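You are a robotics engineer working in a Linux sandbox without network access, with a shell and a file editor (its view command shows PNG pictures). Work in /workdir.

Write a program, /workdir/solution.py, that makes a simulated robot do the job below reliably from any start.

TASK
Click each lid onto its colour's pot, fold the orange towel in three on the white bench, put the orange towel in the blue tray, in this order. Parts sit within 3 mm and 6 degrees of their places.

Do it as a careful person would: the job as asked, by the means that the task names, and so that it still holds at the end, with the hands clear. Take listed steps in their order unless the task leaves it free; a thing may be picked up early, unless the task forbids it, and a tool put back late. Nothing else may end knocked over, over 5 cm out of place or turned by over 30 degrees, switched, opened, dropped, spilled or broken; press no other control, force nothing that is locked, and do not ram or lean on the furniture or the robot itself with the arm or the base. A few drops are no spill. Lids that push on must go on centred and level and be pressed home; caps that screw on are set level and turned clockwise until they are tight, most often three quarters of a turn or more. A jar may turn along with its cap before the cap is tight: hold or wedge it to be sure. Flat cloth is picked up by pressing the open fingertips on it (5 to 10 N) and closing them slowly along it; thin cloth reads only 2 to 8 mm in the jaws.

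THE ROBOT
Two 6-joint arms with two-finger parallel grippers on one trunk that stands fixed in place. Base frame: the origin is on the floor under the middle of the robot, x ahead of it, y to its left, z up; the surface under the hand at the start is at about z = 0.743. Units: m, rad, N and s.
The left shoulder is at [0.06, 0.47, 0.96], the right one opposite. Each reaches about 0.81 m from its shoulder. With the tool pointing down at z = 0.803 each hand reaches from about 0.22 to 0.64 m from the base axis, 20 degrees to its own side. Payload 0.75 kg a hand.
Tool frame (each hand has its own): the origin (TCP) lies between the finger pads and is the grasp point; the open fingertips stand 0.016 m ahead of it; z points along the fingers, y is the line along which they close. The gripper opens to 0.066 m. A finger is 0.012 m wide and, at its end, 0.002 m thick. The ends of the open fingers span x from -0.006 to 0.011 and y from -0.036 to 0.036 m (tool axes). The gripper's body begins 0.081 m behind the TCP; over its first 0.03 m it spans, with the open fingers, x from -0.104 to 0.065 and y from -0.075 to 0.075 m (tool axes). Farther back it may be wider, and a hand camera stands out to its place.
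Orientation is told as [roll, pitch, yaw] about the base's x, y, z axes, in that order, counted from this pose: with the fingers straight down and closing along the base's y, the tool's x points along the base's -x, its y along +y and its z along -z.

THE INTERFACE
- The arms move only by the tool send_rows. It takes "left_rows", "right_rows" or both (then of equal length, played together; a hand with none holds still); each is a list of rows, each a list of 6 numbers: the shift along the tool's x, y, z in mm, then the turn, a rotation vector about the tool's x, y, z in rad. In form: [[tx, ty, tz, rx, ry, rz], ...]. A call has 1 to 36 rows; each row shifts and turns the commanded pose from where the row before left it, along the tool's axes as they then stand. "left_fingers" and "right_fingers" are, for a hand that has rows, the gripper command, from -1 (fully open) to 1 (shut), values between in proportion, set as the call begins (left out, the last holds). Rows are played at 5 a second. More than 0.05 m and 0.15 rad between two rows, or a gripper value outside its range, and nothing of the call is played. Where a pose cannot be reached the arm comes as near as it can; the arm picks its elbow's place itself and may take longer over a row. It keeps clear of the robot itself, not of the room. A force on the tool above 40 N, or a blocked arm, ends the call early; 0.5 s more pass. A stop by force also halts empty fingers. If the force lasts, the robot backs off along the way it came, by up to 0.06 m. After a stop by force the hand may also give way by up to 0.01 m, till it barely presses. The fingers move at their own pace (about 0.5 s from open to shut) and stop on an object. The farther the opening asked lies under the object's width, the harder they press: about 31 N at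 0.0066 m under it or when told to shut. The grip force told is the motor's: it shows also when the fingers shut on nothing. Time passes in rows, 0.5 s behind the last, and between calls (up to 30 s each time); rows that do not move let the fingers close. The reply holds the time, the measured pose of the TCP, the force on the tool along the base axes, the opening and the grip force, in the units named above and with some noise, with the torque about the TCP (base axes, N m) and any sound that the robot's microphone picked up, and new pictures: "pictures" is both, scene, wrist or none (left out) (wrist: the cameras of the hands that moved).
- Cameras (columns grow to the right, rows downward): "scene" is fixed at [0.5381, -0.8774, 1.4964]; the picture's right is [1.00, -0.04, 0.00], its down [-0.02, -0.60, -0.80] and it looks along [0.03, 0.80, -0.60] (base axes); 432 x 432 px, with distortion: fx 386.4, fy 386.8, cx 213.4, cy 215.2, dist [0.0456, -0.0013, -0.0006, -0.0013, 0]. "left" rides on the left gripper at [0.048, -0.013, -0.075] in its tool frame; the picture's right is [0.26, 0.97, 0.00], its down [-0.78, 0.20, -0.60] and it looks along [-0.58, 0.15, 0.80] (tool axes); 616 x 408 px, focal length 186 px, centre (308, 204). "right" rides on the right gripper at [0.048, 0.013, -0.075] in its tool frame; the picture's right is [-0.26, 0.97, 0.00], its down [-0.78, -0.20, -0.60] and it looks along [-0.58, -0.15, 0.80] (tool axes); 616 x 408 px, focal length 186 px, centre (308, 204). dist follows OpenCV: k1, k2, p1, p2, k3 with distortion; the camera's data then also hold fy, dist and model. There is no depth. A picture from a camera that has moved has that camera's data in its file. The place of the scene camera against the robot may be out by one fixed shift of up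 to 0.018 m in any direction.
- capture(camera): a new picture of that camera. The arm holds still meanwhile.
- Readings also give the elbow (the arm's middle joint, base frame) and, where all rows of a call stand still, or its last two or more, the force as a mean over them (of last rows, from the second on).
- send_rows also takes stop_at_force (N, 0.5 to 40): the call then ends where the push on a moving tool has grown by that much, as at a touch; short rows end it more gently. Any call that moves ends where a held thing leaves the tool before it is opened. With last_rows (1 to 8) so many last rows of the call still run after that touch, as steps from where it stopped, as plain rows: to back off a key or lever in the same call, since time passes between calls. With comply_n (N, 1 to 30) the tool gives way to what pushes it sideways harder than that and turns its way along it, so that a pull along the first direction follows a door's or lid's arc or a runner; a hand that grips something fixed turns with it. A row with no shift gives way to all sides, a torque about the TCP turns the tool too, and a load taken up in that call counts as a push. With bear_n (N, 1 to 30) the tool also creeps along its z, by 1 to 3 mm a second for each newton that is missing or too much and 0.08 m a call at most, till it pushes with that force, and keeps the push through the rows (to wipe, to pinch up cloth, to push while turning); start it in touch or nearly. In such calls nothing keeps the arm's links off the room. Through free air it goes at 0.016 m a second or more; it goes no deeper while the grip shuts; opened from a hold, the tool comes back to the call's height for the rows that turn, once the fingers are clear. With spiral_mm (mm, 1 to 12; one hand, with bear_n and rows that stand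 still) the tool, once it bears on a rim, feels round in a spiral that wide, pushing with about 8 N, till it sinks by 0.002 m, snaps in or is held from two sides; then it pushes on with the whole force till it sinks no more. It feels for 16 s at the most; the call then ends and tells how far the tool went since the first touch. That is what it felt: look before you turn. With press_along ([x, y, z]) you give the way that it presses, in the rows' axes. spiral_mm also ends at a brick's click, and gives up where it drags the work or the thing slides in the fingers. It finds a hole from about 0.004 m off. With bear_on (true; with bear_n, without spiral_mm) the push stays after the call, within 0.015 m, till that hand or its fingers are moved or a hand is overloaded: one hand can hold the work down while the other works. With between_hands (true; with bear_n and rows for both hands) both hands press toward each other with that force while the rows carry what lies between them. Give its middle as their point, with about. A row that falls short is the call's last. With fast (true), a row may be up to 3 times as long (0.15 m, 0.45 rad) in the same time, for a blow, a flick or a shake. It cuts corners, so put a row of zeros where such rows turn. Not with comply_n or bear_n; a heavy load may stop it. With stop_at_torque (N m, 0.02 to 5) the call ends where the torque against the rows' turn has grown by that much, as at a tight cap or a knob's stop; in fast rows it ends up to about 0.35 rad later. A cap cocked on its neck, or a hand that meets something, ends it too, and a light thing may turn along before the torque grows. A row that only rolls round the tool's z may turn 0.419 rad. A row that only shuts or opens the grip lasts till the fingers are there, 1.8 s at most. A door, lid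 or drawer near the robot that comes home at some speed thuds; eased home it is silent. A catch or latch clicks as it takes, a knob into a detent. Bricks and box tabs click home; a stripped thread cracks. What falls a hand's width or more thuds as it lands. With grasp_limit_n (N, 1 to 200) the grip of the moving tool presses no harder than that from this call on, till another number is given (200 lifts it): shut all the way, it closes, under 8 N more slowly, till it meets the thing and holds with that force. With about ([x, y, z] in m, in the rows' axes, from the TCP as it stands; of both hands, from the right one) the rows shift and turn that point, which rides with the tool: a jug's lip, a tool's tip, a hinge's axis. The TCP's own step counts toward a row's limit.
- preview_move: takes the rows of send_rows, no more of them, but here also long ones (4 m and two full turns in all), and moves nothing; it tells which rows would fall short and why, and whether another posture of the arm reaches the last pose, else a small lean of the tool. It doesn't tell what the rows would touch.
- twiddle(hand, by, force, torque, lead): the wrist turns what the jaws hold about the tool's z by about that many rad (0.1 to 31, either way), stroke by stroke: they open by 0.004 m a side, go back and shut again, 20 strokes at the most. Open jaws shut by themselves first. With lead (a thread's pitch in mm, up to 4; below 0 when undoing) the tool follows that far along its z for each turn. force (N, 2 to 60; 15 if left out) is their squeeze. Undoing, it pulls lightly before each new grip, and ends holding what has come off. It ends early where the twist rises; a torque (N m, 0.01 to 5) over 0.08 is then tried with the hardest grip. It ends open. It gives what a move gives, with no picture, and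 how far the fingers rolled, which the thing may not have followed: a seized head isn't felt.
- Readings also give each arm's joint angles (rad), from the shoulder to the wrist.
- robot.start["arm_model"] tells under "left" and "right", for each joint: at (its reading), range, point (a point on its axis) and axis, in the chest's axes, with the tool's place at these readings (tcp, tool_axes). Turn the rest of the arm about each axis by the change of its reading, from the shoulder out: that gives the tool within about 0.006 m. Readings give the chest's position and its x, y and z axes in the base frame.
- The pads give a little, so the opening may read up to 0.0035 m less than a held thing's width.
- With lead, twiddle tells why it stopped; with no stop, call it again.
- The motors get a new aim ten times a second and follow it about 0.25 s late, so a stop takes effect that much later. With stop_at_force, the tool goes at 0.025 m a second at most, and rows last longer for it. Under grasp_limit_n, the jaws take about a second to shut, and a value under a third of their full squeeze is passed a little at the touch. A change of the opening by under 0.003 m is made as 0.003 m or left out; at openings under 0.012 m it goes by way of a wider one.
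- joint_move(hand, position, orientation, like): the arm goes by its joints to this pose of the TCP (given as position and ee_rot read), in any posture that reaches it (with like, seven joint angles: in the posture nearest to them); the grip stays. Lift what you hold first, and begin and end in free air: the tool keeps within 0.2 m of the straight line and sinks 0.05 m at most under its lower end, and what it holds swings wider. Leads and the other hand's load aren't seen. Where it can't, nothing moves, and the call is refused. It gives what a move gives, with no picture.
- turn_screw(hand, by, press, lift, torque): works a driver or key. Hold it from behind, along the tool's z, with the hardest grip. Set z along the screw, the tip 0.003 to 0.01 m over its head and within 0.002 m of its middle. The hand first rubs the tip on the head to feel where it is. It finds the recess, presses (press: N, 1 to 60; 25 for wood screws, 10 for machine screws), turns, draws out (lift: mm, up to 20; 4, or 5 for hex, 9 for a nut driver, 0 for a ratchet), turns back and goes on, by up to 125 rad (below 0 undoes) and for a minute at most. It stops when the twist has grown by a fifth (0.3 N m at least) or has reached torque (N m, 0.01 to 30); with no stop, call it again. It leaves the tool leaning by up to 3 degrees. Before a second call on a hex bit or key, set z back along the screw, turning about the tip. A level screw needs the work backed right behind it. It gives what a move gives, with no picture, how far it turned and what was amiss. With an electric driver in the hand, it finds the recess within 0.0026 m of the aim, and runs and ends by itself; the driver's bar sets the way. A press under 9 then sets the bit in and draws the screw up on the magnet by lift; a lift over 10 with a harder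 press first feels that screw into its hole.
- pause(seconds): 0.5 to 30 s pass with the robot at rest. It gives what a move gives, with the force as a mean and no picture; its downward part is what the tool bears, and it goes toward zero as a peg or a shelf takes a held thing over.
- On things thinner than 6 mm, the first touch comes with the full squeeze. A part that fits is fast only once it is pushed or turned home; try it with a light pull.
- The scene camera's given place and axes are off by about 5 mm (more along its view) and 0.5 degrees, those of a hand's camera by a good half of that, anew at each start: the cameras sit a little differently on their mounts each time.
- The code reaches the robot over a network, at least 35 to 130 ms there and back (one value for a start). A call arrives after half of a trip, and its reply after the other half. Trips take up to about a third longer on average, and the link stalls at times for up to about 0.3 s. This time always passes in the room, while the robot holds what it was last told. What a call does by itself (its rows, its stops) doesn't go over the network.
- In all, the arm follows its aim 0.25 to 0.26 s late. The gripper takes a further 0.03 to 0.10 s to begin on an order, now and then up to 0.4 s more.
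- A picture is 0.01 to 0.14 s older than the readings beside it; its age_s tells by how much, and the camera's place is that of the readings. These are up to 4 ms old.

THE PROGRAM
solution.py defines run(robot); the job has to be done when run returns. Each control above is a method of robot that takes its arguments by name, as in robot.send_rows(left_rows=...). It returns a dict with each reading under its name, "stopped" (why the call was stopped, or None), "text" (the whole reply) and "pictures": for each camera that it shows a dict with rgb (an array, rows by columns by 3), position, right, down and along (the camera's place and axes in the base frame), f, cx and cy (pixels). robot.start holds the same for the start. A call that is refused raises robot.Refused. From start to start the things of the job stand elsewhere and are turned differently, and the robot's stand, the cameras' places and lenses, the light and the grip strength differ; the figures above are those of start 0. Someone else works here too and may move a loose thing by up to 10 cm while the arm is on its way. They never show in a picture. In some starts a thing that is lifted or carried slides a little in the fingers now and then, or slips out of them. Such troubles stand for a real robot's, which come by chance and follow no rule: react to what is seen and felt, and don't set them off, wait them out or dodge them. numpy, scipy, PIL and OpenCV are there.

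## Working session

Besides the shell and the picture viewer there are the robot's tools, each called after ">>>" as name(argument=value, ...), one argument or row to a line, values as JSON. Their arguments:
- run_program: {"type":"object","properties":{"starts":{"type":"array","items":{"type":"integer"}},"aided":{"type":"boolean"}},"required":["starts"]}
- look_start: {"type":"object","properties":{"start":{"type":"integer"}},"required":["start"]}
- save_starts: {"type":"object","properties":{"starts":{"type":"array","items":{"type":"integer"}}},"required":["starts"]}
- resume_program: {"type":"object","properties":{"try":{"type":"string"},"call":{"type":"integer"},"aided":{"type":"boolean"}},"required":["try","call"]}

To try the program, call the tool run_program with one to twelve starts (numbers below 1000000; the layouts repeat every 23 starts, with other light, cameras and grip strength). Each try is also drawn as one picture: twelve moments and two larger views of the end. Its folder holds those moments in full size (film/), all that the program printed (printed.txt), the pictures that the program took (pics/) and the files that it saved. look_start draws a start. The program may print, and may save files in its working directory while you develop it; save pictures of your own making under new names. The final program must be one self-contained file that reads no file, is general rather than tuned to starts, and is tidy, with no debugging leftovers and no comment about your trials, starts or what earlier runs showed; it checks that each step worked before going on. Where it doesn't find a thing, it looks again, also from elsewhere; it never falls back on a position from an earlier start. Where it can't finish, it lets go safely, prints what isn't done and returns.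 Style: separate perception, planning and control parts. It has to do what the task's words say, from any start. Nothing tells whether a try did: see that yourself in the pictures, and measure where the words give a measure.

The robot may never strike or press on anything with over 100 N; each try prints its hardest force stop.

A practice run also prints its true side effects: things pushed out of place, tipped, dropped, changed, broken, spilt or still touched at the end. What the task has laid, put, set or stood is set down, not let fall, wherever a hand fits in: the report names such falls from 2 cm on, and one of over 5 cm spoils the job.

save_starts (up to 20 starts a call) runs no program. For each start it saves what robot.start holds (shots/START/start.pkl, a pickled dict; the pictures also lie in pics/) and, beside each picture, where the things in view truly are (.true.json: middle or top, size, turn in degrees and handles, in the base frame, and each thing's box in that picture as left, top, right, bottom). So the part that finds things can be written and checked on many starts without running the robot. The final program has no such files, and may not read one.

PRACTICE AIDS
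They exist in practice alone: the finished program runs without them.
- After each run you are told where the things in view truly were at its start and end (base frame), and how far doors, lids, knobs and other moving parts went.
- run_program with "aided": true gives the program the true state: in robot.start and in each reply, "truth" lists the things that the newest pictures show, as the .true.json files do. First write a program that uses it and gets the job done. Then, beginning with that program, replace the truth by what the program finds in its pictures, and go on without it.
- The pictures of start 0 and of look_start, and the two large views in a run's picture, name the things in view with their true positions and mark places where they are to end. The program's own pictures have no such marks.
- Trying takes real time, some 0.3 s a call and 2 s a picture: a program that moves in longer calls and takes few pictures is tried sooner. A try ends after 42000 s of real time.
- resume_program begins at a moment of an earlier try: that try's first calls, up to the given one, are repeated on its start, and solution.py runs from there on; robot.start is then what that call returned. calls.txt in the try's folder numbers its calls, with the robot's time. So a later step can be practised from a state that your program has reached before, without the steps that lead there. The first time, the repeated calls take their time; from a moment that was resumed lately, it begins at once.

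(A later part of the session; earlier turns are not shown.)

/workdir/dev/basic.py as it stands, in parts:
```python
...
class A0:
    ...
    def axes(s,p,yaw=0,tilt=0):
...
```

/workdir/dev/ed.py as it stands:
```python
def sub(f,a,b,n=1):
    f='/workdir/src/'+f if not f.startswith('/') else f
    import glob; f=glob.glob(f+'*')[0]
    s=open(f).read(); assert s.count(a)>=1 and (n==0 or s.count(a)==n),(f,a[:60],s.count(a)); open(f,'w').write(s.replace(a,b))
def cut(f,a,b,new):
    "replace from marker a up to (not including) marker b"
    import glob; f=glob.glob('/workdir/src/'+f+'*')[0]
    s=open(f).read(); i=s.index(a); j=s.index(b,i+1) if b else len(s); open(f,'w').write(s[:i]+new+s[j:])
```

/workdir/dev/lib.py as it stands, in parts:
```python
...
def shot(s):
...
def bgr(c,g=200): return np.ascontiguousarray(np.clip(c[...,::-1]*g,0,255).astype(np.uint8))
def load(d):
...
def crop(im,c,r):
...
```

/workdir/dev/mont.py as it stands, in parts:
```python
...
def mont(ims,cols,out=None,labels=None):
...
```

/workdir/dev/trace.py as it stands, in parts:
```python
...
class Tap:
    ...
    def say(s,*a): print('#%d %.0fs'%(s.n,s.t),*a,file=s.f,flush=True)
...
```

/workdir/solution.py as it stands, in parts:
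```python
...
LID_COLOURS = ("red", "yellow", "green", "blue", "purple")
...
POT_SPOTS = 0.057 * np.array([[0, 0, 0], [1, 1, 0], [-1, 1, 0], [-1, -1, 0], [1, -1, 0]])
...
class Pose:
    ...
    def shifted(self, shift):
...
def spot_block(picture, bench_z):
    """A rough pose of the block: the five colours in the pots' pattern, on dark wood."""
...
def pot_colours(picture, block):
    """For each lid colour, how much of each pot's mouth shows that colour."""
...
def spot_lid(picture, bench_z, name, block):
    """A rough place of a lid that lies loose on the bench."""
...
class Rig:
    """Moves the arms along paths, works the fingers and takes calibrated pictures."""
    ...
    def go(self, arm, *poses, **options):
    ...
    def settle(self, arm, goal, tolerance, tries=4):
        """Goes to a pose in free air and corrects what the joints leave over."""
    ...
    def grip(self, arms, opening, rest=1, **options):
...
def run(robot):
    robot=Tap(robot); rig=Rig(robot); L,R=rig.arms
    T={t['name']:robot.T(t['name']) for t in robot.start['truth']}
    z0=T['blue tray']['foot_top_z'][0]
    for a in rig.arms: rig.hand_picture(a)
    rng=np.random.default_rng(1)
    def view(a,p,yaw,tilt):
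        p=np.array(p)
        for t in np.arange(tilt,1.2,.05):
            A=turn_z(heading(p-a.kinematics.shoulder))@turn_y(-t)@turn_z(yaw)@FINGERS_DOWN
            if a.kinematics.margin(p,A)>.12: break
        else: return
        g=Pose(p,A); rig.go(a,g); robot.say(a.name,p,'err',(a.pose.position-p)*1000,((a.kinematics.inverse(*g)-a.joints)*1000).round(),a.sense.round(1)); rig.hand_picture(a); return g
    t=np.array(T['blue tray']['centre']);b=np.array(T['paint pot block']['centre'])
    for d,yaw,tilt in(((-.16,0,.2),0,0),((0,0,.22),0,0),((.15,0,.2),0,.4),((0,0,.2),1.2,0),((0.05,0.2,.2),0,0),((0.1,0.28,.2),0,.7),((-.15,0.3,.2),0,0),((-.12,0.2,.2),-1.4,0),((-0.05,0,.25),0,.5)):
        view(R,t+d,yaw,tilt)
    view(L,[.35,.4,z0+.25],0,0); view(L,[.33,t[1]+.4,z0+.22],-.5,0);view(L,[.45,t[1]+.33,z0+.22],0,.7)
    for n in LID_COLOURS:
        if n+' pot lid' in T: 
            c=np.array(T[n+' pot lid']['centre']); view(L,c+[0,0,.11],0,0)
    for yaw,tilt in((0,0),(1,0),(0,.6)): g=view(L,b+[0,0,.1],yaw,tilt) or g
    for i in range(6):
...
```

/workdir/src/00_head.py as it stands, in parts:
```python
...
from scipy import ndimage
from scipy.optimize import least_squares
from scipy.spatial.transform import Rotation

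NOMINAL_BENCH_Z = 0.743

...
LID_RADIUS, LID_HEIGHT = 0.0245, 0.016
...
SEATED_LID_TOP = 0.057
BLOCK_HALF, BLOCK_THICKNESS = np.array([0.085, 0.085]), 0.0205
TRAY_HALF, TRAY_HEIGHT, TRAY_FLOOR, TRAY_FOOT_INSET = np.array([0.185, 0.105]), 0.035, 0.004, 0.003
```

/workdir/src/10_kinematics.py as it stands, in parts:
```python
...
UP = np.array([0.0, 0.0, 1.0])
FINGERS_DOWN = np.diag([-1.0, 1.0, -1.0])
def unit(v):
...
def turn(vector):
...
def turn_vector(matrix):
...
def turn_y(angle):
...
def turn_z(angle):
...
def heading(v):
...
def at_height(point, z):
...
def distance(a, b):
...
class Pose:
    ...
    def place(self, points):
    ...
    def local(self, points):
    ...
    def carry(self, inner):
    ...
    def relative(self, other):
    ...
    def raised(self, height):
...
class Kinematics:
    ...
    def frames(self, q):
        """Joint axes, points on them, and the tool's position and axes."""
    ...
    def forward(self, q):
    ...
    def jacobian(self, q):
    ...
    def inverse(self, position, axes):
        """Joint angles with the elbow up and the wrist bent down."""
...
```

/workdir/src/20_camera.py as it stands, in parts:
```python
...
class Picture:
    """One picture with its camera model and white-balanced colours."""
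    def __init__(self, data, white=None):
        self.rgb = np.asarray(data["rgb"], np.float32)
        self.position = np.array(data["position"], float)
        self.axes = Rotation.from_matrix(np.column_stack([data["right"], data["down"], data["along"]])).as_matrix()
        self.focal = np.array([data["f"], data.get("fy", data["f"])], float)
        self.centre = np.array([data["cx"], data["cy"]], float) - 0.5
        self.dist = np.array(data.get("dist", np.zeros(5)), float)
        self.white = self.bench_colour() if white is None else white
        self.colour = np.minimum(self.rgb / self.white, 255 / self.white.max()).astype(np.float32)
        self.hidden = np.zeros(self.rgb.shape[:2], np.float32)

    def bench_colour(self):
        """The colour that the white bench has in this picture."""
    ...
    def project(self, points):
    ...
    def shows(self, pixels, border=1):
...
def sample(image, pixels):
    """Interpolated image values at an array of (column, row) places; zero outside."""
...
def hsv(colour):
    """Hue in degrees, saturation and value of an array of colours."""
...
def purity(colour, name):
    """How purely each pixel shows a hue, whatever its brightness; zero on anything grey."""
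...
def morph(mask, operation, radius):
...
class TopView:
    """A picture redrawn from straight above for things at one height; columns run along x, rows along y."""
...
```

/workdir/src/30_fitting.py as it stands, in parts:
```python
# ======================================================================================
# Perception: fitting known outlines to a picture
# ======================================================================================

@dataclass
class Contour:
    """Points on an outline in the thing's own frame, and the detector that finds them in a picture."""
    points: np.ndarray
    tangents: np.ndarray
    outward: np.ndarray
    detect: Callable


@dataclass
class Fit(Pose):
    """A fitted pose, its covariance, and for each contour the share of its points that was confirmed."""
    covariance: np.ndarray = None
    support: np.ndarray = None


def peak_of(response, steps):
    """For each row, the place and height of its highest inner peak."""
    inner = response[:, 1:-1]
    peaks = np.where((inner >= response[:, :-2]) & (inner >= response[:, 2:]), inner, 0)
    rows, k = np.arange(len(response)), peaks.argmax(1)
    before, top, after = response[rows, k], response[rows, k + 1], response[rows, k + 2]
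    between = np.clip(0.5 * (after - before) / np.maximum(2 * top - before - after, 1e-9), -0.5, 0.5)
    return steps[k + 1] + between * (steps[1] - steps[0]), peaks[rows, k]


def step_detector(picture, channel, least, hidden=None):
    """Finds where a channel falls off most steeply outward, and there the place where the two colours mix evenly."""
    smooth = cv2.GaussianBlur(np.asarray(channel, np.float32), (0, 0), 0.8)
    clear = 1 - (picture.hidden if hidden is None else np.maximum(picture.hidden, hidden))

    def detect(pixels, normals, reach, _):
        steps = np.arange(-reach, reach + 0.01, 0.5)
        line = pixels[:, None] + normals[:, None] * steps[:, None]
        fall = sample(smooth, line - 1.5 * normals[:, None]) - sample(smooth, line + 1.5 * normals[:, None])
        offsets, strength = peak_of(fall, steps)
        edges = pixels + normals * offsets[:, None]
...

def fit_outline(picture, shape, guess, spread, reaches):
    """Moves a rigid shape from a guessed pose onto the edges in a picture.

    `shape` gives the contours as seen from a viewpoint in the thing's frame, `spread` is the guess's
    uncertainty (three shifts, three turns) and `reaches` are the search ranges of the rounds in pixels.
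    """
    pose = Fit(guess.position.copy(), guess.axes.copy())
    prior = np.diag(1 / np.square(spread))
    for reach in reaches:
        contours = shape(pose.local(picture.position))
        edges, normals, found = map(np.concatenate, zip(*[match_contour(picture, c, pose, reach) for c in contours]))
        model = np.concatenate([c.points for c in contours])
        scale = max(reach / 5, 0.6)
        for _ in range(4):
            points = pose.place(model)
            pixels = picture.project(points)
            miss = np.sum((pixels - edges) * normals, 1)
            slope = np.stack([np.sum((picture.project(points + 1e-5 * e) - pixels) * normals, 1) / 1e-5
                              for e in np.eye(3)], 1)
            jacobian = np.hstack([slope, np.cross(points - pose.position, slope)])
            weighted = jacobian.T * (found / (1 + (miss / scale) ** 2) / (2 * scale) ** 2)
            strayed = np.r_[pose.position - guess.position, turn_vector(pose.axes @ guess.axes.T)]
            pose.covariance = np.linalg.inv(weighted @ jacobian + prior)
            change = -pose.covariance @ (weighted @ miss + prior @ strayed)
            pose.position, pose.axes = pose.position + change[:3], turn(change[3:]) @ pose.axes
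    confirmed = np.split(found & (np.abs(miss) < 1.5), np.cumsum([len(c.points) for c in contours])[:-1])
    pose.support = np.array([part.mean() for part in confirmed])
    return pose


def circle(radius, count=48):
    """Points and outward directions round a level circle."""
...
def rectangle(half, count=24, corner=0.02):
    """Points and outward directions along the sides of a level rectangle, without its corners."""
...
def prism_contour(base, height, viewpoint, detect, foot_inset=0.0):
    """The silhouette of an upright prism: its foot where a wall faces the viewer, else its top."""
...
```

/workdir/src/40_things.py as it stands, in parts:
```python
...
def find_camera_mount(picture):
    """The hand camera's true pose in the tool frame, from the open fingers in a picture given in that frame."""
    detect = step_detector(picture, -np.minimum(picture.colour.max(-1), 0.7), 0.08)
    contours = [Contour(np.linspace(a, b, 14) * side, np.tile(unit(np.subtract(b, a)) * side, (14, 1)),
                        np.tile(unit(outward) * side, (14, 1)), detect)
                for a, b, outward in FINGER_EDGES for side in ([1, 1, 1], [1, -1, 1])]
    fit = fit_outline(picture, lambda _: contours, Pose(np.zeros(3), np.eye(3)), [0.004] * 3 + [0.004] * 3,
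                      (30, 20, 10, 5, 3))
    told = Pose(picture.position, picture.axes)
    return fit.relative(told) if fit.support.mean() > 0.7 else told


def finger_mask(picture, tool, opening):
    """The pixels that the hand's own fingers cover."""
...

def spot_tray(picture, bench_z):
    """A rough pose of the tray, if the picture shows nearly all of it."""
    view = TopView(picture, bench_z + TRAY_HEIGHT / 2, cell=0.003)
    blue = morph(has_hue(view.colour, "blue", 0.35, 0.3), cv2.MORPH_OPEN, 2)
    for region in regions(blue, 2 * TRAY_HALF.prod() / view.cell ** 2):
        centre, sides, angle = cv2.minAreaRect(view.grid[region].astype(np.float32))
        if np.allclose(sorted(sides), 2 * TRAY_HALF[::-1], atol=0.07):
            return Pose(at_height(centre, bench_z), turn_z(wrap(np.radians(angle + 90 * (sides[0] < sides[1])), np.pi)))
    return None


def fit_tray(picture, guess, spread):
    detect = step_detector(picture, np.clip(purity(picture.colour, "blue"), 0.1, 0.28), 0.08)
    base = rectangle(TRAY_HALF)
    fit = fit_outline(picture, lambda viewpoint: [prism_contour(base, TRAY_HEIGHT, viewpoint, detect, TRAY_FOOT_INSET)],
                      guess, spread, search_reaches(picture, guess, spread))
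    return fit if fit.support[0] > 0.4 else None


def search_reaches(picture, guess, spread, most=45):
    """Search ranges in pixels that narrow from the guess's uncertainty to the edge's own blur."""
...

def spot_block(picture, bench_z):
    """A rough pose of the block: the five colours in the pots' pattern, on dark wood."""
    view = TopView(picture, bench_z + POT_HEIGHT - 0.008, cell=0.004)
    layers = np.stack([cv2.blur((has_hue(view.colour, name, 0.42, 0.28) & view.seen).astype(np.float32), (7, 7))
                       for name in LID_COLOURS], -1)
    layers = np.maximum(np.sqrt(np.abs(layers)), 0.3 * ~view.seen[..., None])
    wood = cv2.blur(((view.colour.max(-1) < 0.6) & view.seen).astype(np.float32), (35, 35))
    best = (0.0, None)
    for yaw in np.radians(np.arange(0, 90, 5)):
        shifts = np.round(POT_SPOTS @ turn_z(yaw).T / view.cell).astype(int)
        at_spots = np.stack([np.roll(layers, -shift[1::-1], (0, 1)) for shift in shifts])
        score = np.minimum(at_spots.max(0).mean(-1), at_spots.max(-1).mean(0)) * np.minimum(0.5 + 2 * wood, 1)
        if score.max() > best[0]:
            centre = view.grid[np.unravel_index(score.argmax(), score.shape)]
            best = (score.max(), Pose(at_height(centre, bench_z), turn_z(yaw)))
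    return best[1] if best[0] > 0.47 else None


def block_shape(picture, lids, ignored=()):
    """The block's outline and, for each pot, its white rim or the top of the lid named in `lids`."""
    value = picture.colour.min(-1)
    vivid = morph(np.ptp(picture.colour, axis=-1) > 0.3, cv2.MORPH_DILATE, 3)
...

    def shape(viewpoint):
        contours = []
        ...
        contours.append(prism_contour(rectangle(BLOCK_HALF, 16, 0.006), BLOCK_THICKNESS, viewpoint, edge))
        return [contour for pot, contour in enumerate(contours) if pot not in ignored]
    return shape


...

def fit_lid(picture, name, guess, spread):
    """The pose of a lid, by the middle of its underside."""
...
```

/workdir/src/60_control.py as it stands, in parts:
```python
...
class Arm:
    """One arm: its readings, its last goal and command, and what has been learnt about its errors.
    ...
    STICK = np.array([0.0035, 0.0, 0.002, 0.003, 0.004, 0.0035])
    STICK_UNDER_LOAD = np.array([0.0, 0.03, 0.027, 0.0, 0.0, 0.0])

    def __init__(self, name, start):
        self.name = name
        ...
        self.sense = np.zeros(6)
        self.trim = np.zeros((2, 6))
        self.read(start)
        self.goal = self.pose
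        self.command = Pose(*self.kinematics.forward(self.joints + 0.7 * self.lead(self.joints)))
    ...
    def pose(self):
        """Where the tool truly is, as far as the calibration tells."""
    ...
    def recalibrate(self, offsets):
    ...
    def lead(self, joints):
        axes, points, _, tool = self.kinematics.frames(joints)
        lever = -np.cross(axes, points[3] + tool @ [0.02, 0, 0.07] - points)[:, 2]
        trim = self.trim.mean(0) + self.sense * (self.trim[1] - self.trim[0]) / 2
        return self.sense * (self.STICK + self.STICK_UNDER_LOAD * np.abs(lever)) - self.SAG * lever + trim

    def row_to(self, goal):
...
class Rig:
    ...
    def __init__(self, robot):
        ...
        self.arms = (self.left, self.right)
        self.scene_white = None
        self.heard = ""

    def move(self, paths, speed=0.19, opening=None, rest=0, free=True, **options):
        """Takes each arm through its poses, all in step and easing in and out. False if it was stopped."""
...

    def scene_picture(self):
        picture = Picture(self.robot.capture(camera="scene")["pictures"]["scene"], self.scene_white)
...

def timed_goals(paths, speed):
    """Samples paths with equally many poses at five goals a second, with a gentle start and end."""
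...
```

View /workdir/view/a.jpg

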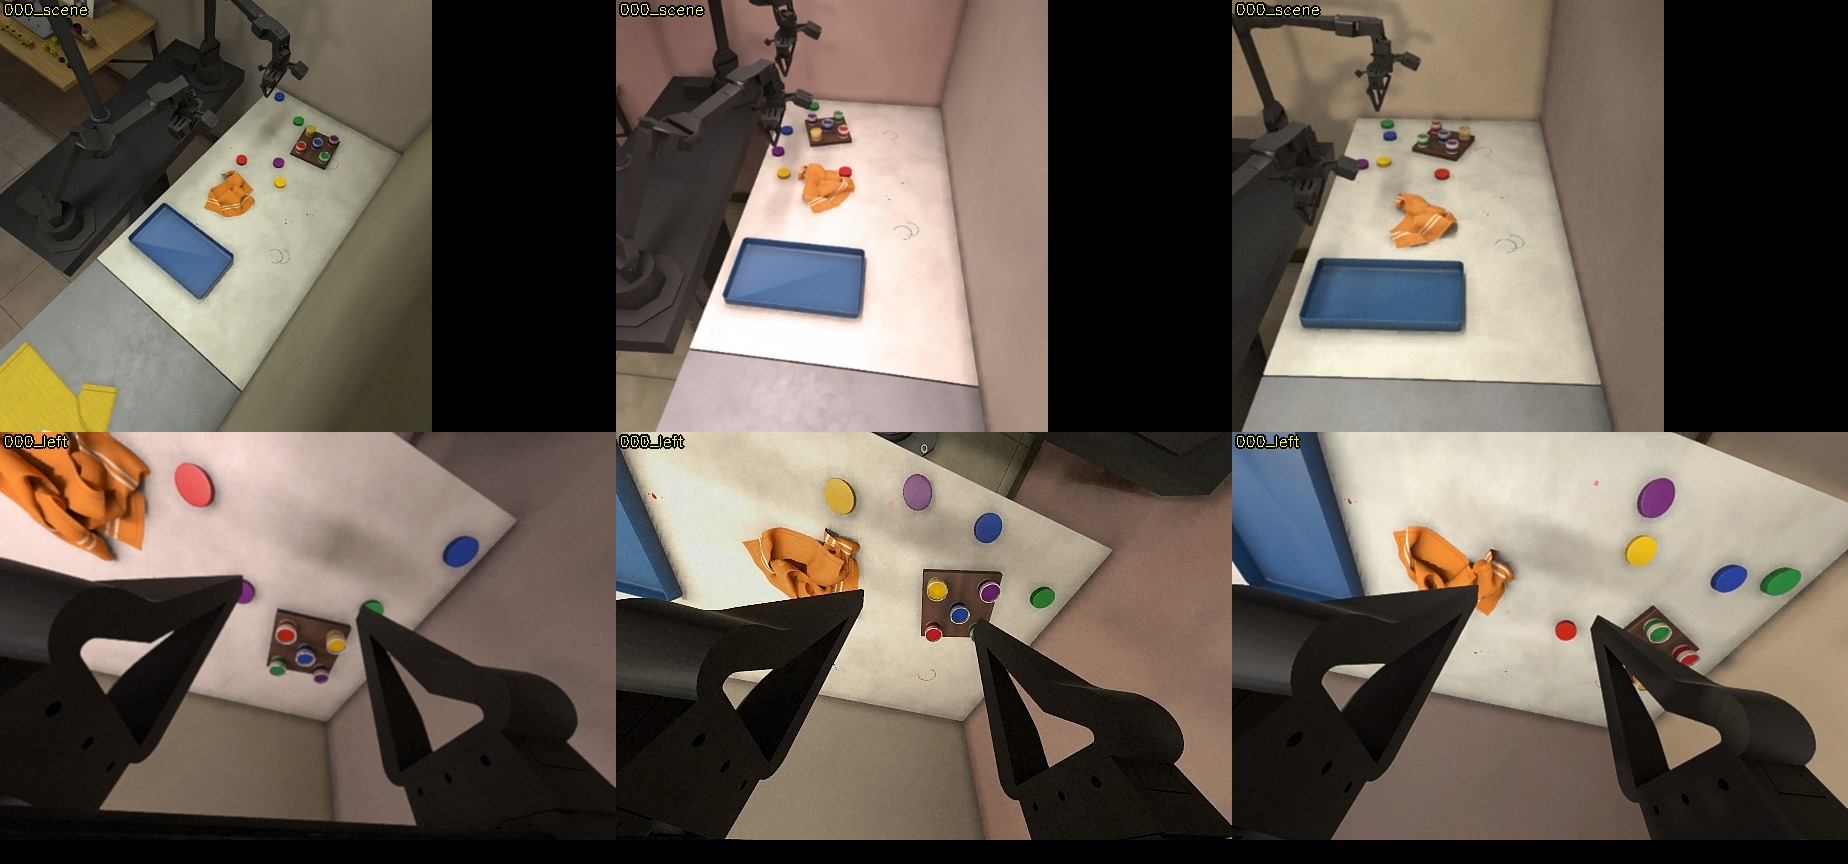

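```bash
cd /workdir/dev && python - <<'EOF'
from ed import *
sub('00','np.array([0.185, 0.105]), 0.035, 0.004, 0.003','np.array([0.184, 0.104]), 0.035, 0.004, 0.004')
sub('00','NOMINAL_BENCH_Z = 0.743','NOMINAL_BENCH_Z, BENCH_HALF = 0.743, np.array([0.34, 0.59])')
sub('40','def spot_tray','''def spot_bench(picture):
    """A rough pose of the bench: the rectangle of its size that is white inside and not outside."""
    view = TopView(picture, NOMINAL_BENCH_Z, low=(0.0, -0.9), high=(1.2, 1.3), cell=0.01)
    white = np.where(view.seen, (view.colour.min(-1) > 0.72) & (hsv(view.colour)[1] < 0.15), 0.4).astype(np.float32)
    inner = np.round(2 * BENCH_HALF / view.cell).astype(int) | 1
    best = (0.0, None)
    for yaw in np.arange(-20.0, 21):
        straighten = cv2.getRotationMatrix2D((white.shape[1] / 2, white.shape[0] / 2), yaw, 1)
        straight = cv2.warpAffine(white, straighten, white.shape[::-1], borderValue=0.4) - 0.4
        small, same, large = (cv2.boxFilter(straight, -1, tuple((inner + more).tolist()), normalize=False)
                              for more in (-10, 0, 10))
        score = 2 * same - small - large
        if score.max() > best[0]:
            row, column = np.unravel_index(score.argmax(), score.shape)
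            centre = view.place(cv2.invertAffineTransform(straighten) @ [column, row, 1])
            best = (score.max(), Pose(at_height(centre, NOMINAL_BENCH_Z), turn_z(np.radians(yaw))))
    return best[1]


def fit_bench(picture, guess, doubt):
    vivid = morph(np.ptp(picture.colour, axis=-1) > 0.33, cv2.MORPH_DILATE, 3)
    detect = step_detector(picture, np.clip(picture.colour.min(-1), 0.45, 0.9), 0.08, vivid)
    points, outward = rectangle(BENCH_HALF, 90)
    contours = [Contour(points, np.cross(UP, outward), outward, detect)]
    return fit_outline(picture, lambda _: contours, guess, LOOSE, search_reaches(picture, guess, doubt), 50)


def spot_tray''')
cut('40','def fit_tray','def spot_block','''def fit_tray(picture, guess, doubt):
    detect = step_detector(picture, np.clip(purity(picture.colour, "blue"), 0.1, 0.28), 0.08)
    base = rectangle(TRAY_HALF)
    return fit_outline(picture, lambda viewpoint: [prism_contour(base, TRAY_HEIGHT, viewpoint, detect, TRAY_FOOT_INSET)],
                       guess, LOOSE, search_reaches(picture, guess, doubt), 40)


''')
cut('40','def fit_lid',None,'''def fit_lid(picture, name, guess, doubt, spread=LEVEL):
    """The pose of a lid, by the middle of its underside."""
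    detect = step_detector(picture, purity(picture.colour, name), 0.08)
    base = circle(LID_RADIUS, 64)
    return fit_outline(picture, lambda viewpoint: [prism_contour(base, LID_HEIGHT, viewpoint, detect)],
                       guess, spread, search_reaches(picture, guess, doubt), 18)


''')
sub('40','''                      (30, 20, 10, 5, 3))''','''                      (30, 20, 10, 5, 3), 58)''')
sub('40','if fit.support.mean() > 0.7 else told','if fit else told')
sub('30','''@dataclass
class Contour''','''LOOSE = [0.04, 0.04, 0.03, 0.08, 0.08, 0.08]
LEVEL = [0.04, 0.04, 0.005, 0.004, 0.004, 1.0]


@dataclass
class Contour''')
sub('30','''for each contour the share of its points that was confirmed."""''','''for each contour how many of its points were confirmed."""''')
cut('30','def fit_outline','    pose = Fit(','''def search_reaches(picture, guess, doubt):
    """Search ranges in pixels that narrow from the guess's uncertainty in metres to the edge's own blur."""
    return np.geomspace(np.clip(doubt * picture.focal[0] / distance(guess.position, picture.position), 5, 45), 2.5, 7)


def fit_outline(picture, shape, guess, spread, reaches, least_support):
    """Moves a rigid shape from a guessed pose onto the edges in a picture; None if too few edges agree.

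    `shape` gives the contours as seen from a viewpoint in the thing's frame, `spread` is the guess's
    uncertainty (three shifts, three turns) and `reaches` are the search ranges of the rounds in pixels.
    """
''')
sub('30','''    pose.support = np.array([part.mean() for part in confirmed])
    return pose''','''    pose.support = np.array([part.sum() for part in confirmed])
    in_sight = np.sum(picture.shows(pixels, 5) & (sample(picture.hidden, pixels) < 0.01))
    return pose if pose.support.sum() >= max(least_support, 0.5 * in_sight) else None''')
sub('40','def block_shape(picture, lids, ignored=()):\n    """The block\'s outline and, for each pot, its white rim or the top of the lid named in `lids`."""',
 'def fit_block(picture, guess, doubt, lids, ignored=(), spread=LOOSE):\n    """The block by its outline and, for each pot, its white rim or the top of the lid named in `lids`."""')
sub('40','''if pot not in ignored]
    return shape''','''if pot not in ignored]
    return fit_outline(picture, shape, guess, spread, search_reaches(picture, guess, doubt), 30)''')
EOF
cat > t_bench.py <<'EOF'
from lib import *
import time
H=np.array([(x,y*s,z) for s in(1,-1) for x,y,z in[(.02,.06,-.045),(-.02,.06,-.045),(.03,.075,-.075),(-.03,.075,-.075),(.03,.075,-.111),(-.03,.075,-.111),(-.104,.025,-.095),(-.095,.025,-.13),(-.065,.025,-.078),(.065,.03,-.075),(.065,.03,-.11),(.04,.04,-.22),(-.04,.04,-.22)]])
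ims=[]
for s in range(23):
    d,T=shot(s);P=Picture(d['pictures']['scene']);t0=time.time();g=spot_bench(P);f=fit_bench(P,g,.04);b=T.get('white bench')
    o=[]
    for h in('left','right'):
        a=Arm(h,d);Q=Picture(d['pictures'][h]);Q.hidden=finger_mask(Q,a.pose,a.opening);ff=f and fit_bench(Q,f,.07);o+=[ff and (ff.support[0],np.degrees(turn_vector(ff.axes@f.axes.T)).round(1))]
    print(s,f and f.support,b and f and ((f.position-b['top'])*1000).round(),f and b and np.degrees(turn_vector(f.axes@turn_z(-np.radians(b['yaw']+90)))).round(1),*[x and '%d %s'%x for x in o])
    if s in(0,22,21,11):
        im=cv2.resize(bgr(P.colour,350),None,fx=5,fy=5,interpolation=cv2.INTER_CUBIC);a=Arm('left' if s!=21 else 'right',d)
        for p in P.project(a.pose.place(H))*5+2: cv2.circle(im,tuple(p.astype(int).tolist()),2,(0,255,0),-1)
        ims.append(crop(im,P.project(a.pose.place([0,0,-.1]))*5,210))
mont(ims,4,'/workdir/view/a.jpg')
EOF
python t_bench.py
```

```text
0 [305] [ -8. -33.  13.] [-0.4  0.2 -0.4] 112 [-1.1  0.7  1. ] 78 [3.4 1.9 0.8]
1 [344] [ -4. -34.  36.] [-0.1 -0.2  0.1] 120 [ 1.9 -0.2 -2. ] 142 [-0.2 -1.4  0.6]
2 [343] [ 14. -10.  24.] [-0.6  0.5  0. ] 113 [-1.7  2.1  1.8] 119 [-0.9 -2.6  0.5]
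3 [339] [ -3. -37.  32.] [-0.8  0.2  0.4] 102 [-3.8  0.5  2. ] 114 [2.8 4.8 3.7]
4 [332] [-14. -14.  26.] [-0.9  0.3  0.3] 133 [ 0.7  1.4 -0.6] 120 [ 1.7  1.7 -3.4]
5 [333] [ -5. -16.  31.] [-1.   0.3  0.2] 116 [ 2.8 -4.3  1.2] 139 [ 1.4 -0.4  1.9]
6 [320] [  6. -14.  26.] [-0.5 -0.3  0.2] 112 [ 0.3 -0.1  3.3] 139 [ 0.4 -2.   3.1]
7 [323] None None 135 [ 4.7 -0.2  0.1] 88 [2.  1.2 0.4]
8 [326] [ -2. -19.  42.] [-0.2  0.2  0.5] 113 [-0.1  1.5 -2.2] 156 [-1.  -2.9 -2.6]
9 [347] [ 4.  0. 34.] [-0.1  0.6 -0.2] 115 [-0.5  3.  -1.4] 111 [ 0.1 -3.  -1.8]
10 [341] [ 10. -10.  18.] [-0.5  0.6 -0.5] 94 [-6.   3.1  2.1] 99 [-1.9 -3.4 -1.2]
11 [327] [-14. -19.  17.] [-0.8  0.5  0.4] 115 [ 1.9 -1.3  1.3] 97 [ 0.9 -0.4  4.2]
12 [347] [ -2. -13.  28.] [-0.6 -0.1  0.7] 129 [0.6 3.1 0.6] 148 [ 0.9 -3.   1.1]
13 [330] None None 122 [-0.1  2.3  2.1] 99 [ 2.   0.7 -1.1]
14 [320] [ 15. -27.  24.] [-0.8 -0.  -0.7] 114 [-0.4 -2.6 -2.1] 122 [1.3 3.2 1.9]
15 [345] [-12. -16.  30.] [-0.7  0.5  0.9] 113 [ 0.5  1.6 -3. ] 162 [ 0.1 -2.7 -2.4]
16 [342] [-13. -24.  21.] [-0.7  0.4  0.6] 132 [-0.6  2.  -1.7] 100 [-0.8 -0.6 -2.9]
17 [325] [-11. -18.  33.] [-0.6  0.2  0.3] 110 [-1.7  2.4 -0.4] 101 [ 2.1 -0.5 -0.8]
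18 [325] None None 131 [-1.9  2.  -0.6] 130 [0.8 0.3 2.8]
19 [308] [-19. -18.  27.] [-0.4  0.3 -0.2] 119 [-3.4  0.9  0.9] 77 [-3.4 -0.9  3.9]
20 [323] [ -8. -16.  23.] [-0.9 -0.   0.6] 75 [ 6.4  1.9 -1.8] 97 [ 2.5  2.6 -0.9]
21 [324] [-10. -10.  24.] [-0.4  0.1 -0. ] 129 [ 0.6 -0.  -1.6] 108 [ 0.6  1.4 -2.8]
22 [331] [-22. -15.  23.] [-0.4  0.3  0.4] 80 [ 3.9 -0.1 -2.1] 125 [-1.   0.3 -3.6]
```

View /workdir/view/a.jpg

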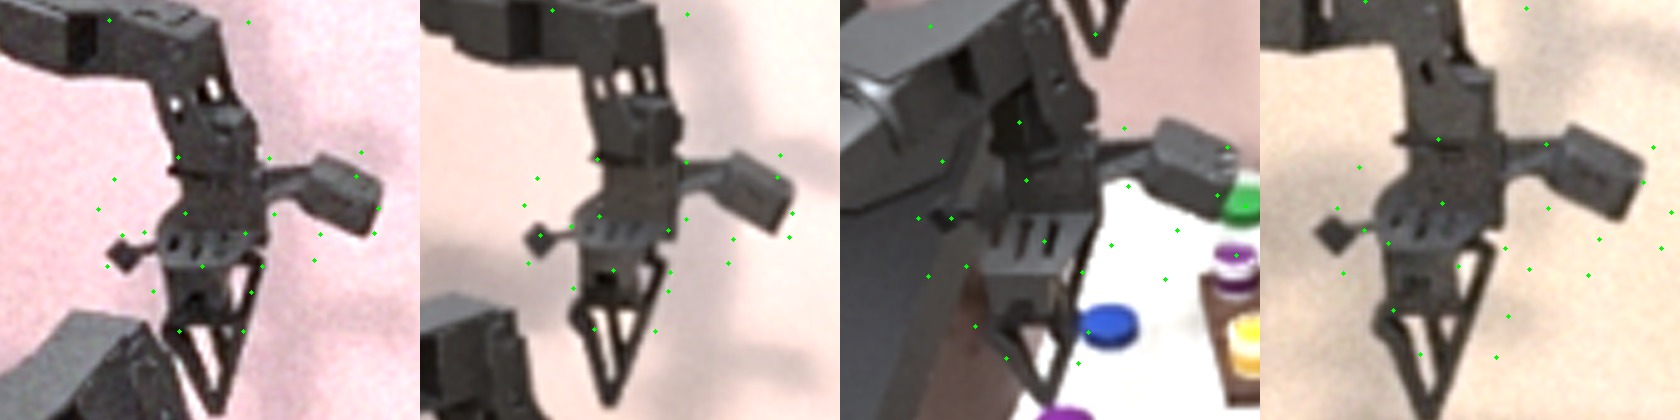

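```bash
cd /workdir/dev && cat > t_bench2.py <<'EOF'
from lib import *
import lib
S=[]
for s in range(23):
    d,T=shot(s);P=Picture(d['pictures']['scene'])
    if 'white bench' in T:S.append((P,spot_bench(P),T['white bench']))
for hx,hy in((.34,.59),(.35,.6),(.35,.61),(.36,.61),(.35,.59)):
    lib.BENCH_HALF=np.array([hx,hy]);o=[]
    for P,g,b in S:
        f=fit_bench(P,g,.04);o.append(np.r_[f.support,(f.position-b['top'])*1000,np.degrees(turn_vector(f.axes@turn_z(-np.radians(b['yaw']+90))))])
    print(hx,hy,np.mean(o,0).round(1),np.std(o,0).round(1))
EOF
python t_bench2.py
```

```text
0.34 0.59 [331.1  -4.9 -18.2  26.6  -0.6   0.2   0.2] [12.1 10.2  8.9  6.7  0.3  0.2  0.4]
0.35 0.6 [330.5  -5.8   2.5  -0.   -0.    0.2   0.2] [12.3 11.   8.4  5.1  0.3  0.2  0.4]
0.35 0.61 [326.3  -5.2  10.1  -3.6  -0.8   0.2   0.2] [25.  11.1  9.2  5.   0.3  0.3  0.4]
0.36 0.61 [329.5  -6.6  23.  -26.5   0.5   0.2   0.2] [12.2 12.9 11.4  6.3  0.3  0.2  0.4]
0.35 0.59 [327.8  -6.4  -6.1   3.9   0.8   0.2   0.2] [12.3 10.9  8.6  5.3  0.4  0.3  0.4]
```

```bash
cd /workdir/dev && python - <<'EOF'
from ed import *
sub('00','np.array([0.34, 0.59])','np.array([0.35, 0.6])')
sub('00','from scipy.optimize import least_squares','from scipy.linalg import block_diag\nfrom scipy.optimize import least_squares')
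open('/workdir/src/45_survey.py','w').write('''# ======================================================================================
# Perception: what all sightings say together
# ======================================================================================

class Survey:
    """One Kalman filter over the bench's height, the places of the rigid things and the cameras' errors."""

    JOINT_ERROR = np.radians([2.5, 1.0, 1.0, 5.0, 2.0, 4.0])
    JOINT_PLAY = np.array([0.003, 0.002, 0.002, 0.006, 0.006, 0.006])

    def __init__(self):
        self.slots, self.mean, self.covariance = {}, np.zeros(0), np.zeros((0, 0))
        self.assume("height", [NOMINAL_BENCH_Z], [0.01])
        self.assume("scene", np.zeros(6), [0.012] * 3 + [0.008] * 3)

    def __contains__(self, name):
        return name in self.slots

    def __getitem__(self, name):
        return self.mean[self.slots[name]]

    @property
    def bench_z(self):
        return float(self["height"][0])

    def pose(self, name):
        return Pose(at_height(self[name], self.bench_z), turn_z(self[name][2]))

    def assume(self, name, mean, spread):
        """Begins an entry afresh."""
        if name not in self:
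            self.slots[name] = len(self.mean) + np.arange(len(mean))
            self.mean, self.covariance = np.r_[self.mean, mean], block_diag(self.covariance, np.eye(len(mean)))
        slots = self.slots[name]
        self.mean[slots] = mean
        self.covariance[slots] = self.covariance[:, slots] = 0
        self.covariance[slots, slots] = np.square(spread)

    def update(self, names, misfit, noise, limit=np.inf):
        """Draws the named entries toward a misfit of zero; False if the misfit is too large to be true."""
        slots = np.concatenate([self.slots[name] for name in names])
        miss = misfit(self.mean[slots])
        slope = np.zeros((len(miss), len(self.mean)))
        slope[:, slots] = derivative(misfit, self.mean[slots])
        weight = np.linalg.inv(slope @ self.covariance @ slope.T + noise)
        surprise = np.sqrt(miss @ weight @ miss)
        if surprise > limit:
            return False
        gain = self.covariance @ slope.T @ weight / max(1.0, surprise / 3) ** 2
        self.mean = self.mean - gain @ miss
        self.covariance = self.covariance - gain @ slope @ self.covariance
        return True

    def add_arm(self, name, kinematics):
        """An arm's joints are off by degrees, but such that its fingertips are off by millimetres only."""
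        self.assume(name, np.zeros(6), self.JOINT_ERROR)
        place = at_height(kinematics.shoulder + [0.45, 0, 0], NOMINAL_BENCH_Z + 0.05)
        slope = kinematics.jacobian(kinematics.inverse(place, FINGERS_DOWN))[:3]
        self.update([name], lambda offsets: slope @ offsets, np.eye(3) * 0.007 ** 2)

    def aim(self, picture):
        picture.position, picture.axes = picture.mounting(self[picture.camera])

    def sight(self, name, picture, fit, loose=True):
        """Takes in a thing's fitted pose. A loose thing that is not where it was has been moved."""
        seen = Pose(picture.position, picture.axes).relative(fit)

        def misfit(values):
            pose = picture.mounting(values[:6]).carry(seen)
            return np.r_[pose.position - at_height(values[7:9], values[6]), turn_vector(pose.axes @ turn_z(-values[9]))]

        place = np.r_[fit.position[:2], heading(fit.axes[:, 0])]
        play = derivative(misfit, np.r_[self[picture.camera], self.bench_z, place])[:, :6] * self.JOINT_PLAY
        noise = 4 * fit.covariance + play @ play.T + np.diag(np.square([0.0015] * 3 + [0.003] * 3))
        names = [picture.camera, "height", name]
        if name not in self or not self.update(names, misfit, noise, 6.0) and loose:
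            self.assume(name, place, [0.1, 0.1, 0.5])
            self.update(names, misfit, noise, 6.0)
        self.aim(picture)
        fit.position, fit.axes = Pose(picture.position, picture.axes).carry(seen)


def derivative(function, values, step=1e-5):
    here = function(values)
    return np.column_stack([(function(values + step * e) - here) / step for e in np.eye(len(values))])


''')
open('/workdir/src/55_planning.py','w').write('''# ======================================================================================
# Planning: where a hand can go
# ======================================================================================

FINGERTIP = np.array([0.004, 0.0, 0.016])
HAND_OUTLINE = np.array([(x, side * y, z) for side in (1, -1) for x, y, z in (
    (0.03, 0.075, -0.07), (-0.03, 0.075, -0.07), (0.03, 0.075, -0.111), (-0.03, 0.075, -0.111),
    (-0.104, 0.025, -0.1), (-0.11, 0.025, -0.13), (0.065, 0.025, -0.072), (0.04, 0.045, -0.22), (-0.04, 0.045, -0.22))])


def tool_pose(tip, yaw, tilt, spin=0.0):
    """The fingertips at a point and pointing forward along a heading by `tilt`; `spin` turns the jaws."""
    axes = turn_z(yaw) @ turn_y(-tilt) @ turn_z(spin) @ FINGERS_DOWN
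    return Pose(np.asarray(tip, float) - axes @ FINGERTIP, axes)


def clearance(survey, points):
    """How far points stay from the bench, from what may stand beyond its far edges, and from tray and block."""
    on_bench = survey.pose("bench").local(points)
    gaps = [BENCH_HALF[0] - on_bench[:, 0], BENCH_HALF[1] - np.abs(on_bench[:, 1]), on_bench[:, 2]]
    for name, half, height in (("tray", TRAY_HALF, TRAY_HEIGHT), ("block", BLOCK_HALF, SEATED_LID_TOP)):
        if name in survey:
            gaps.append(np.max(np.abs(survey.pose(name).local(points)) - at_height(half, height), axis=1))
    return float(np.min(gaps))


def strain(survey, kinematics, tool, lift=0.0):
    """Zero where the hand fits and the arm reaches, also when raised by `lift`; more the worse it is."""
    margin = min(kinematics.margin(*tool.raised(height)) for height in {0.0, lift})
    return 20 * max(0.12 - margin, 0) + 200 * max(0.008 - clearance(survey, tool.place(HAND_OUTLINE)), 0)


def easiest_yaw(survey, kinematics, tip, tilt, lift):
    """The cost and the pose of the best heading for a tilt at a point."""
    outward = heading(tip - kinematics.shoulder)
    options = [(tool_pose(tip, outward + off, tilt), off) for off in np.radians(np.arange(-90, 91, 15))]
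    return min(((strain(survey, kinematics, tool, lift) + 0.3 * abs(off), tool) for tool, off in options),
               key=lambda option: option[0])


def plan_tilt(survey, kinematics, tips, lift, liked=0.0):
    """The tilt, one for all the points, that suits the arm best; with its cost."""
    return min((sum(easiest_yaw(survey, kinematics, tip, tilt, lift)[0] for tip in tips) + abs(tilt - liked), tilt)
               for tilt in np.radians(np.arange(0, 53, 4)))


def plan_hover(survey, kinematics, tip, lift=0.0):
    """A pose with the fingertips at a point, drawn in toward the shoulder as far as reach demands."""
    tip = np.array(tip, float)
    for _ in range(12):
        cost, tilt = plan_tilt(survey, kinematics, [tip], lift)
        if cost < 0.7:
            break
        tip += 0.03 * unit(at_height(kinematics.shoulder + [0.35, 0, 0] - tip, 0))
    return easiest_yaw(survey, kinematics, tip, tilt, lift)[1]


''')
sub('20','''        self.hidden = np.zeros(self.rgb.shape[:2], np.float32)
''','''        self.hidden = np.zeros(self.rgb.shape[:2], np.float32)
        self.camera, self.mounting = None, None
''')
sub('60','''    STICK_UNDER_LOAD = np.array([0.0, 0.03, 0.027, 0.0, 0.0, 0.0])
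''','''    STICK_UNDER_LOAD = np.array([0.0, 0.03, 0.027, 0.0, 0.0, 0.0])
    STIFFNESS = np.array([200.0, 265.0, 227.0, 20.0, 37.0, 20.0])
''')
sub('60','''        self.trim = np.zeros((2, 6))
''','''        self.trim = np.zeros((2, 6))
        self.push = np.zeros(3)
''')
sub('60','''        return self.sense * (self.STICK + self.STICK_UNDER_LOAD * np.abs(lever)) - self.SAG * lever + trim
''','''        press = np.cross(axes, tcp + tool @ FINGERTIP - points) @ self.push / self.STIFFNESS
        return self.sense * (self.STICK + self.STICK_UNDER_LOAD * np.abs(lever)) - self.SAG * lever + trim + press
''')
sub('60','axes, points, _, tool = self.kinematics.frames(joints)','axes, points, tcp, tool = self.kinematics.frames(joints)')
sub('60','''        self.scene_white = None
''','''        self.survey = Survey()
        for arm in self.arms:
            self.survey.add_arm(arm.name, arm.kinematics)
        self.scene_white = None
''')
cut('60','    def scene_picture','def timed_goals','''    def travel(self, goals, height=0.1, **options):
        """Takes hands to their goals by way of a height above the bench that clears all that lies there."""
        def aloft(pose):
            return pose.raised(max(self.survey.bench_z + height - pose.place(FINGERTIP)[2], 0))
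        return self.move({arm: [aloft(arm.goal), aloft(goal), goal] for arm, goal in goals.items()}, **options)

    def scene_picture(self):
        picture = Picture(self.robot.capture(camera="scene")["pictures"]["scene"], self.scene_white)
        self.scene_white = picture.white
        told = Pose(picture.position, picture.axes)
        picture.camera = "scene"
        picture.mounting = lambda error: Pose(told.position + error[:3], turn(error[3:]) @ told.axes)
        self.survey.aim(picture)
        return picture

    def hand_picture(self, arm):
        picture = Picture(self.robot.capture(camera=arm.name)["pictures"][arm.name], arm.white)
        if arm.mount is None:
            arm.white = picture.white
            picture.position, picture.axes = arm.reading.relative(Pose(picture.position, picture.axes))
            arm.mount = find_camera_mount(picture)
        joints = arm.joints
        picture.camera = arm.name
        picture.mounting = lambda offsets: Pose(*arm.kinematics.forward(joints + offsets)).carry(arm.mount)
        self.survey.aim(picture)
        picture.hidden = finger_mask(picture, arm.pose, arm.opening)
        return picture

    def sight(self, name, picture, fit):
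        """Hands a fit to the survey, and what it teaches about the joints to the arms."""
        if fit:
            self.survey.sight(name, picture, fit, loose=name != "bench")
            for arm in self.arms:
                arm.recalibrate(self.survey[arm.name])
        return fit


''')
EOF
python - <<'EOF'
import sys;sys.path.insert(0,'/workdir/dev')
from lib import *
st=shot(0)[0];K=Arm('left',st).kinematics
for d in sorted(glob.glob('/workdir/runs/007*')):
    E=[e for e in load(d) if e['kind']=='press']
    tau=np.array([K.jacobian(e['q']).T@np.r_[e['F'],e['M']] for e in E]);dq=np.array([e['q']-e['qc'] for e in E]);q=np.array([e['q'] for e in E])
    ok=abs(np.diff(q,axis=0)).max(1)<.1
    a=np.diff(tau,axis=0)[ok];b=np.diff(dq,axis=0)[ok]
    print(len(E),(a*b).sum(0)/(b*b).sum(0),b.std(0)*1000)
EOF
cat /workdir/runs/007_start3/calls.txt | tail -5
```

```text
9 [ 453.442  335.607 -119.324  -19.637  132.517   -6.444] [0.336 1.666 2.183 0.924 3.486 2.159]
9 [-33.425  62.308 138.323  -5.31   65.232   6.138] [1.179 7.654 2.094 4.917 5.954 4.503]
7 [110.506 171.448 282.303 -10.732  75.671  16.371] [0.791 6.816 1.484 3.681 4.271 1.335]
72 90.6 s send_rows
73 92.1 s send_rows
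74 93.5 s send_rows
75 94.9 s send_rows
76 97.0 s send_rows
```

```bash
cd /workdir && cat > dev/exp4.py <<'EOF'
def run(robot):
    robot=Tap(robot); rig=Rig(robot); L,R=rig.arms; S=rig.survey; say=robot.say
    def look(a=None,doubt=.02):
        P=rig.hand_picture(a) if a else rig.scene_picture()
        rig.sight('bench',P,fit_bench(P,S.pose('bench') if 'bench' in S else spot_bench(P),doubt)); return P
    def tr(n): t=robot.T(n); return np.r_[t['centre'][:2],t['foot_top_z'][0]] if 'centre' in t else np.zeros(3)
    P=look(None,.04); rig.sight('tray',P,fit_tray(P,spot_tray(P,S.bench_z),.03))
    b=spot_block(P,S.bench_z)
    for a in (R,L): P=look(a,.07); rig.sight('tray',P,fit_tray(P,S.pose('tray'),.02))
    b=spot_block(P,S.bench_z) or b
    lids={n:spot_lid(P,S.bench_z,n,b) for n in LID_COLOURS}
    say(np.degrees(S['left']),S.bench_z,lids)
    rig.travel({L:plan_hover(S,L.kinematics,b.position+[0,0,.15]),R:plan_hover(S,R.kinematics,S.pose('tray').position+[-.1,0,.2])})
    P=look(R);rig.sight('tray',P,fit_tray(P,S.pose('tray'),.02))
    P=look(L);f=rig.sight('block',P,fit_block(P,spot_block(P,S.bench_z),.012,{}))
    say(np.degrees(S['left']),S.bench_z,f.support,(f.position-tr('paint pot block'))*1000)
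    pots=dict(zip(LID_COLOURS,pot_colours(P,f).argmax(1)));say(pots)
    done={}
    for k,n in enumerate(LID_COLOURS):
        if lids[n] is None: lids[n]=spot_lid(look(),S.bench_z,n,f)
        if lids[n] is None: continue
        seat=S.pose('block').place(at_height(POT_SPOTS[pots[n]],SEATED_LID_TOP-LID_HEIGHT))
        cost,tilt=plan_tilt(S,L.kinematics,[lids[n],seat],.05,(0,.2,.35,.2,0)[k])
        g=easiest_yaw(S,L.kinematics,lids[n]+[0,0,.003],tilt,.05)[1]
        rig.travel({L:g.raised(.04).shifted(-g.axes[:,2]*.02)},opening=.066)
        P=look(L);c=spot_lid(P,S.bench_z,n,S.pose('block'))
        if c is None: say('no lid');continue
        f=fit_lid(P,n,Pose(c,np.eye(3)),.01);say('==',n,cost,tilt,f.support,(f.position-tr(n+' pot lid'))*1000)
        g=Pose(f.position+UP*.009-g.axes@[.003,0,.010],g.axes)
        rig.go(L,g.raised(.02));rig.settle(L,g,.001)
        say('at',(L.pose.position-g.position)*1000)
        rig.grip([L],0,rest=2);say('open',L.opening)
        g=easiest_yaw(S,L.kinematics,seat+[0,0,.003],tilt,.05)[1]
        rig.travel({L:g.raised(.035)},.08)
        P=look(L);h=fit_lid(P,n,Pose(L.pose.place([.003,0,.01])-UP*.009,np.eye(3)),.006,[.004]*3+[.03,.03,1])
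        say('held',h.support,(h.position-tr(n+' pot lid'))*1000,np.degrees(turn_vector(h.axes)),robot.T(n+' pot lid')['tilt'],L.pose.local(h.place(UP*.009))*1000)
        inhand=L.pose.relative(h)
        f=rig.sight('block',P,fit_block(P,S.pose('block'),.008,done));say('block',f and f.support,f and (f.position-tr('paint pot block'))*1000)
        f=f or S.pose('block')
        seat=f.place(at_height(POT_SPOTS[pots[n]],SEATED_LID_TOP-LID_HEIGHT))
        g=Pose(seat-g.axes@inhand.position,g.axes)
        rig.settle(L,g.raised(.018),.0005)
        def rep(w):
            robot.capture(camera='left');t=robot.T('paint pot block');B=Pose(tr('paint pot block'),turn_z(np.radians(t['yaw'])));s=B.place(POT_SPOTS);d=tr(n+' pot lid')-s;d=d[np.argmin(np.hypot(*d.T[:2]))]
            say(w,'tool',((L.pose.position-g.position)*1000).round(1),'lid',(d*1000).round(1),robot.T(n+' pot lid')['tilt'],'F',L.force,L.opening,B.position)
        rep('over')
        rig.go(L,g.raised(.005),speed=.02,free=False);rep('down')
        for F in (6,14,22,28):
            L.push=-UP*F;rig.go(L,g,free=False,rest=2);rep(F)
        L.push=np.zeros(3);rig.go(L,g.raised(.002),free=False);rig.grip([L],.066);rig.go(L,g.raised(.05));rep('off');look(L)
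        done[pots[n]]=n
EOF
cat src/*.py dev/trace.py dev/exp4.py > solution.py
```

```text
(no output)
```

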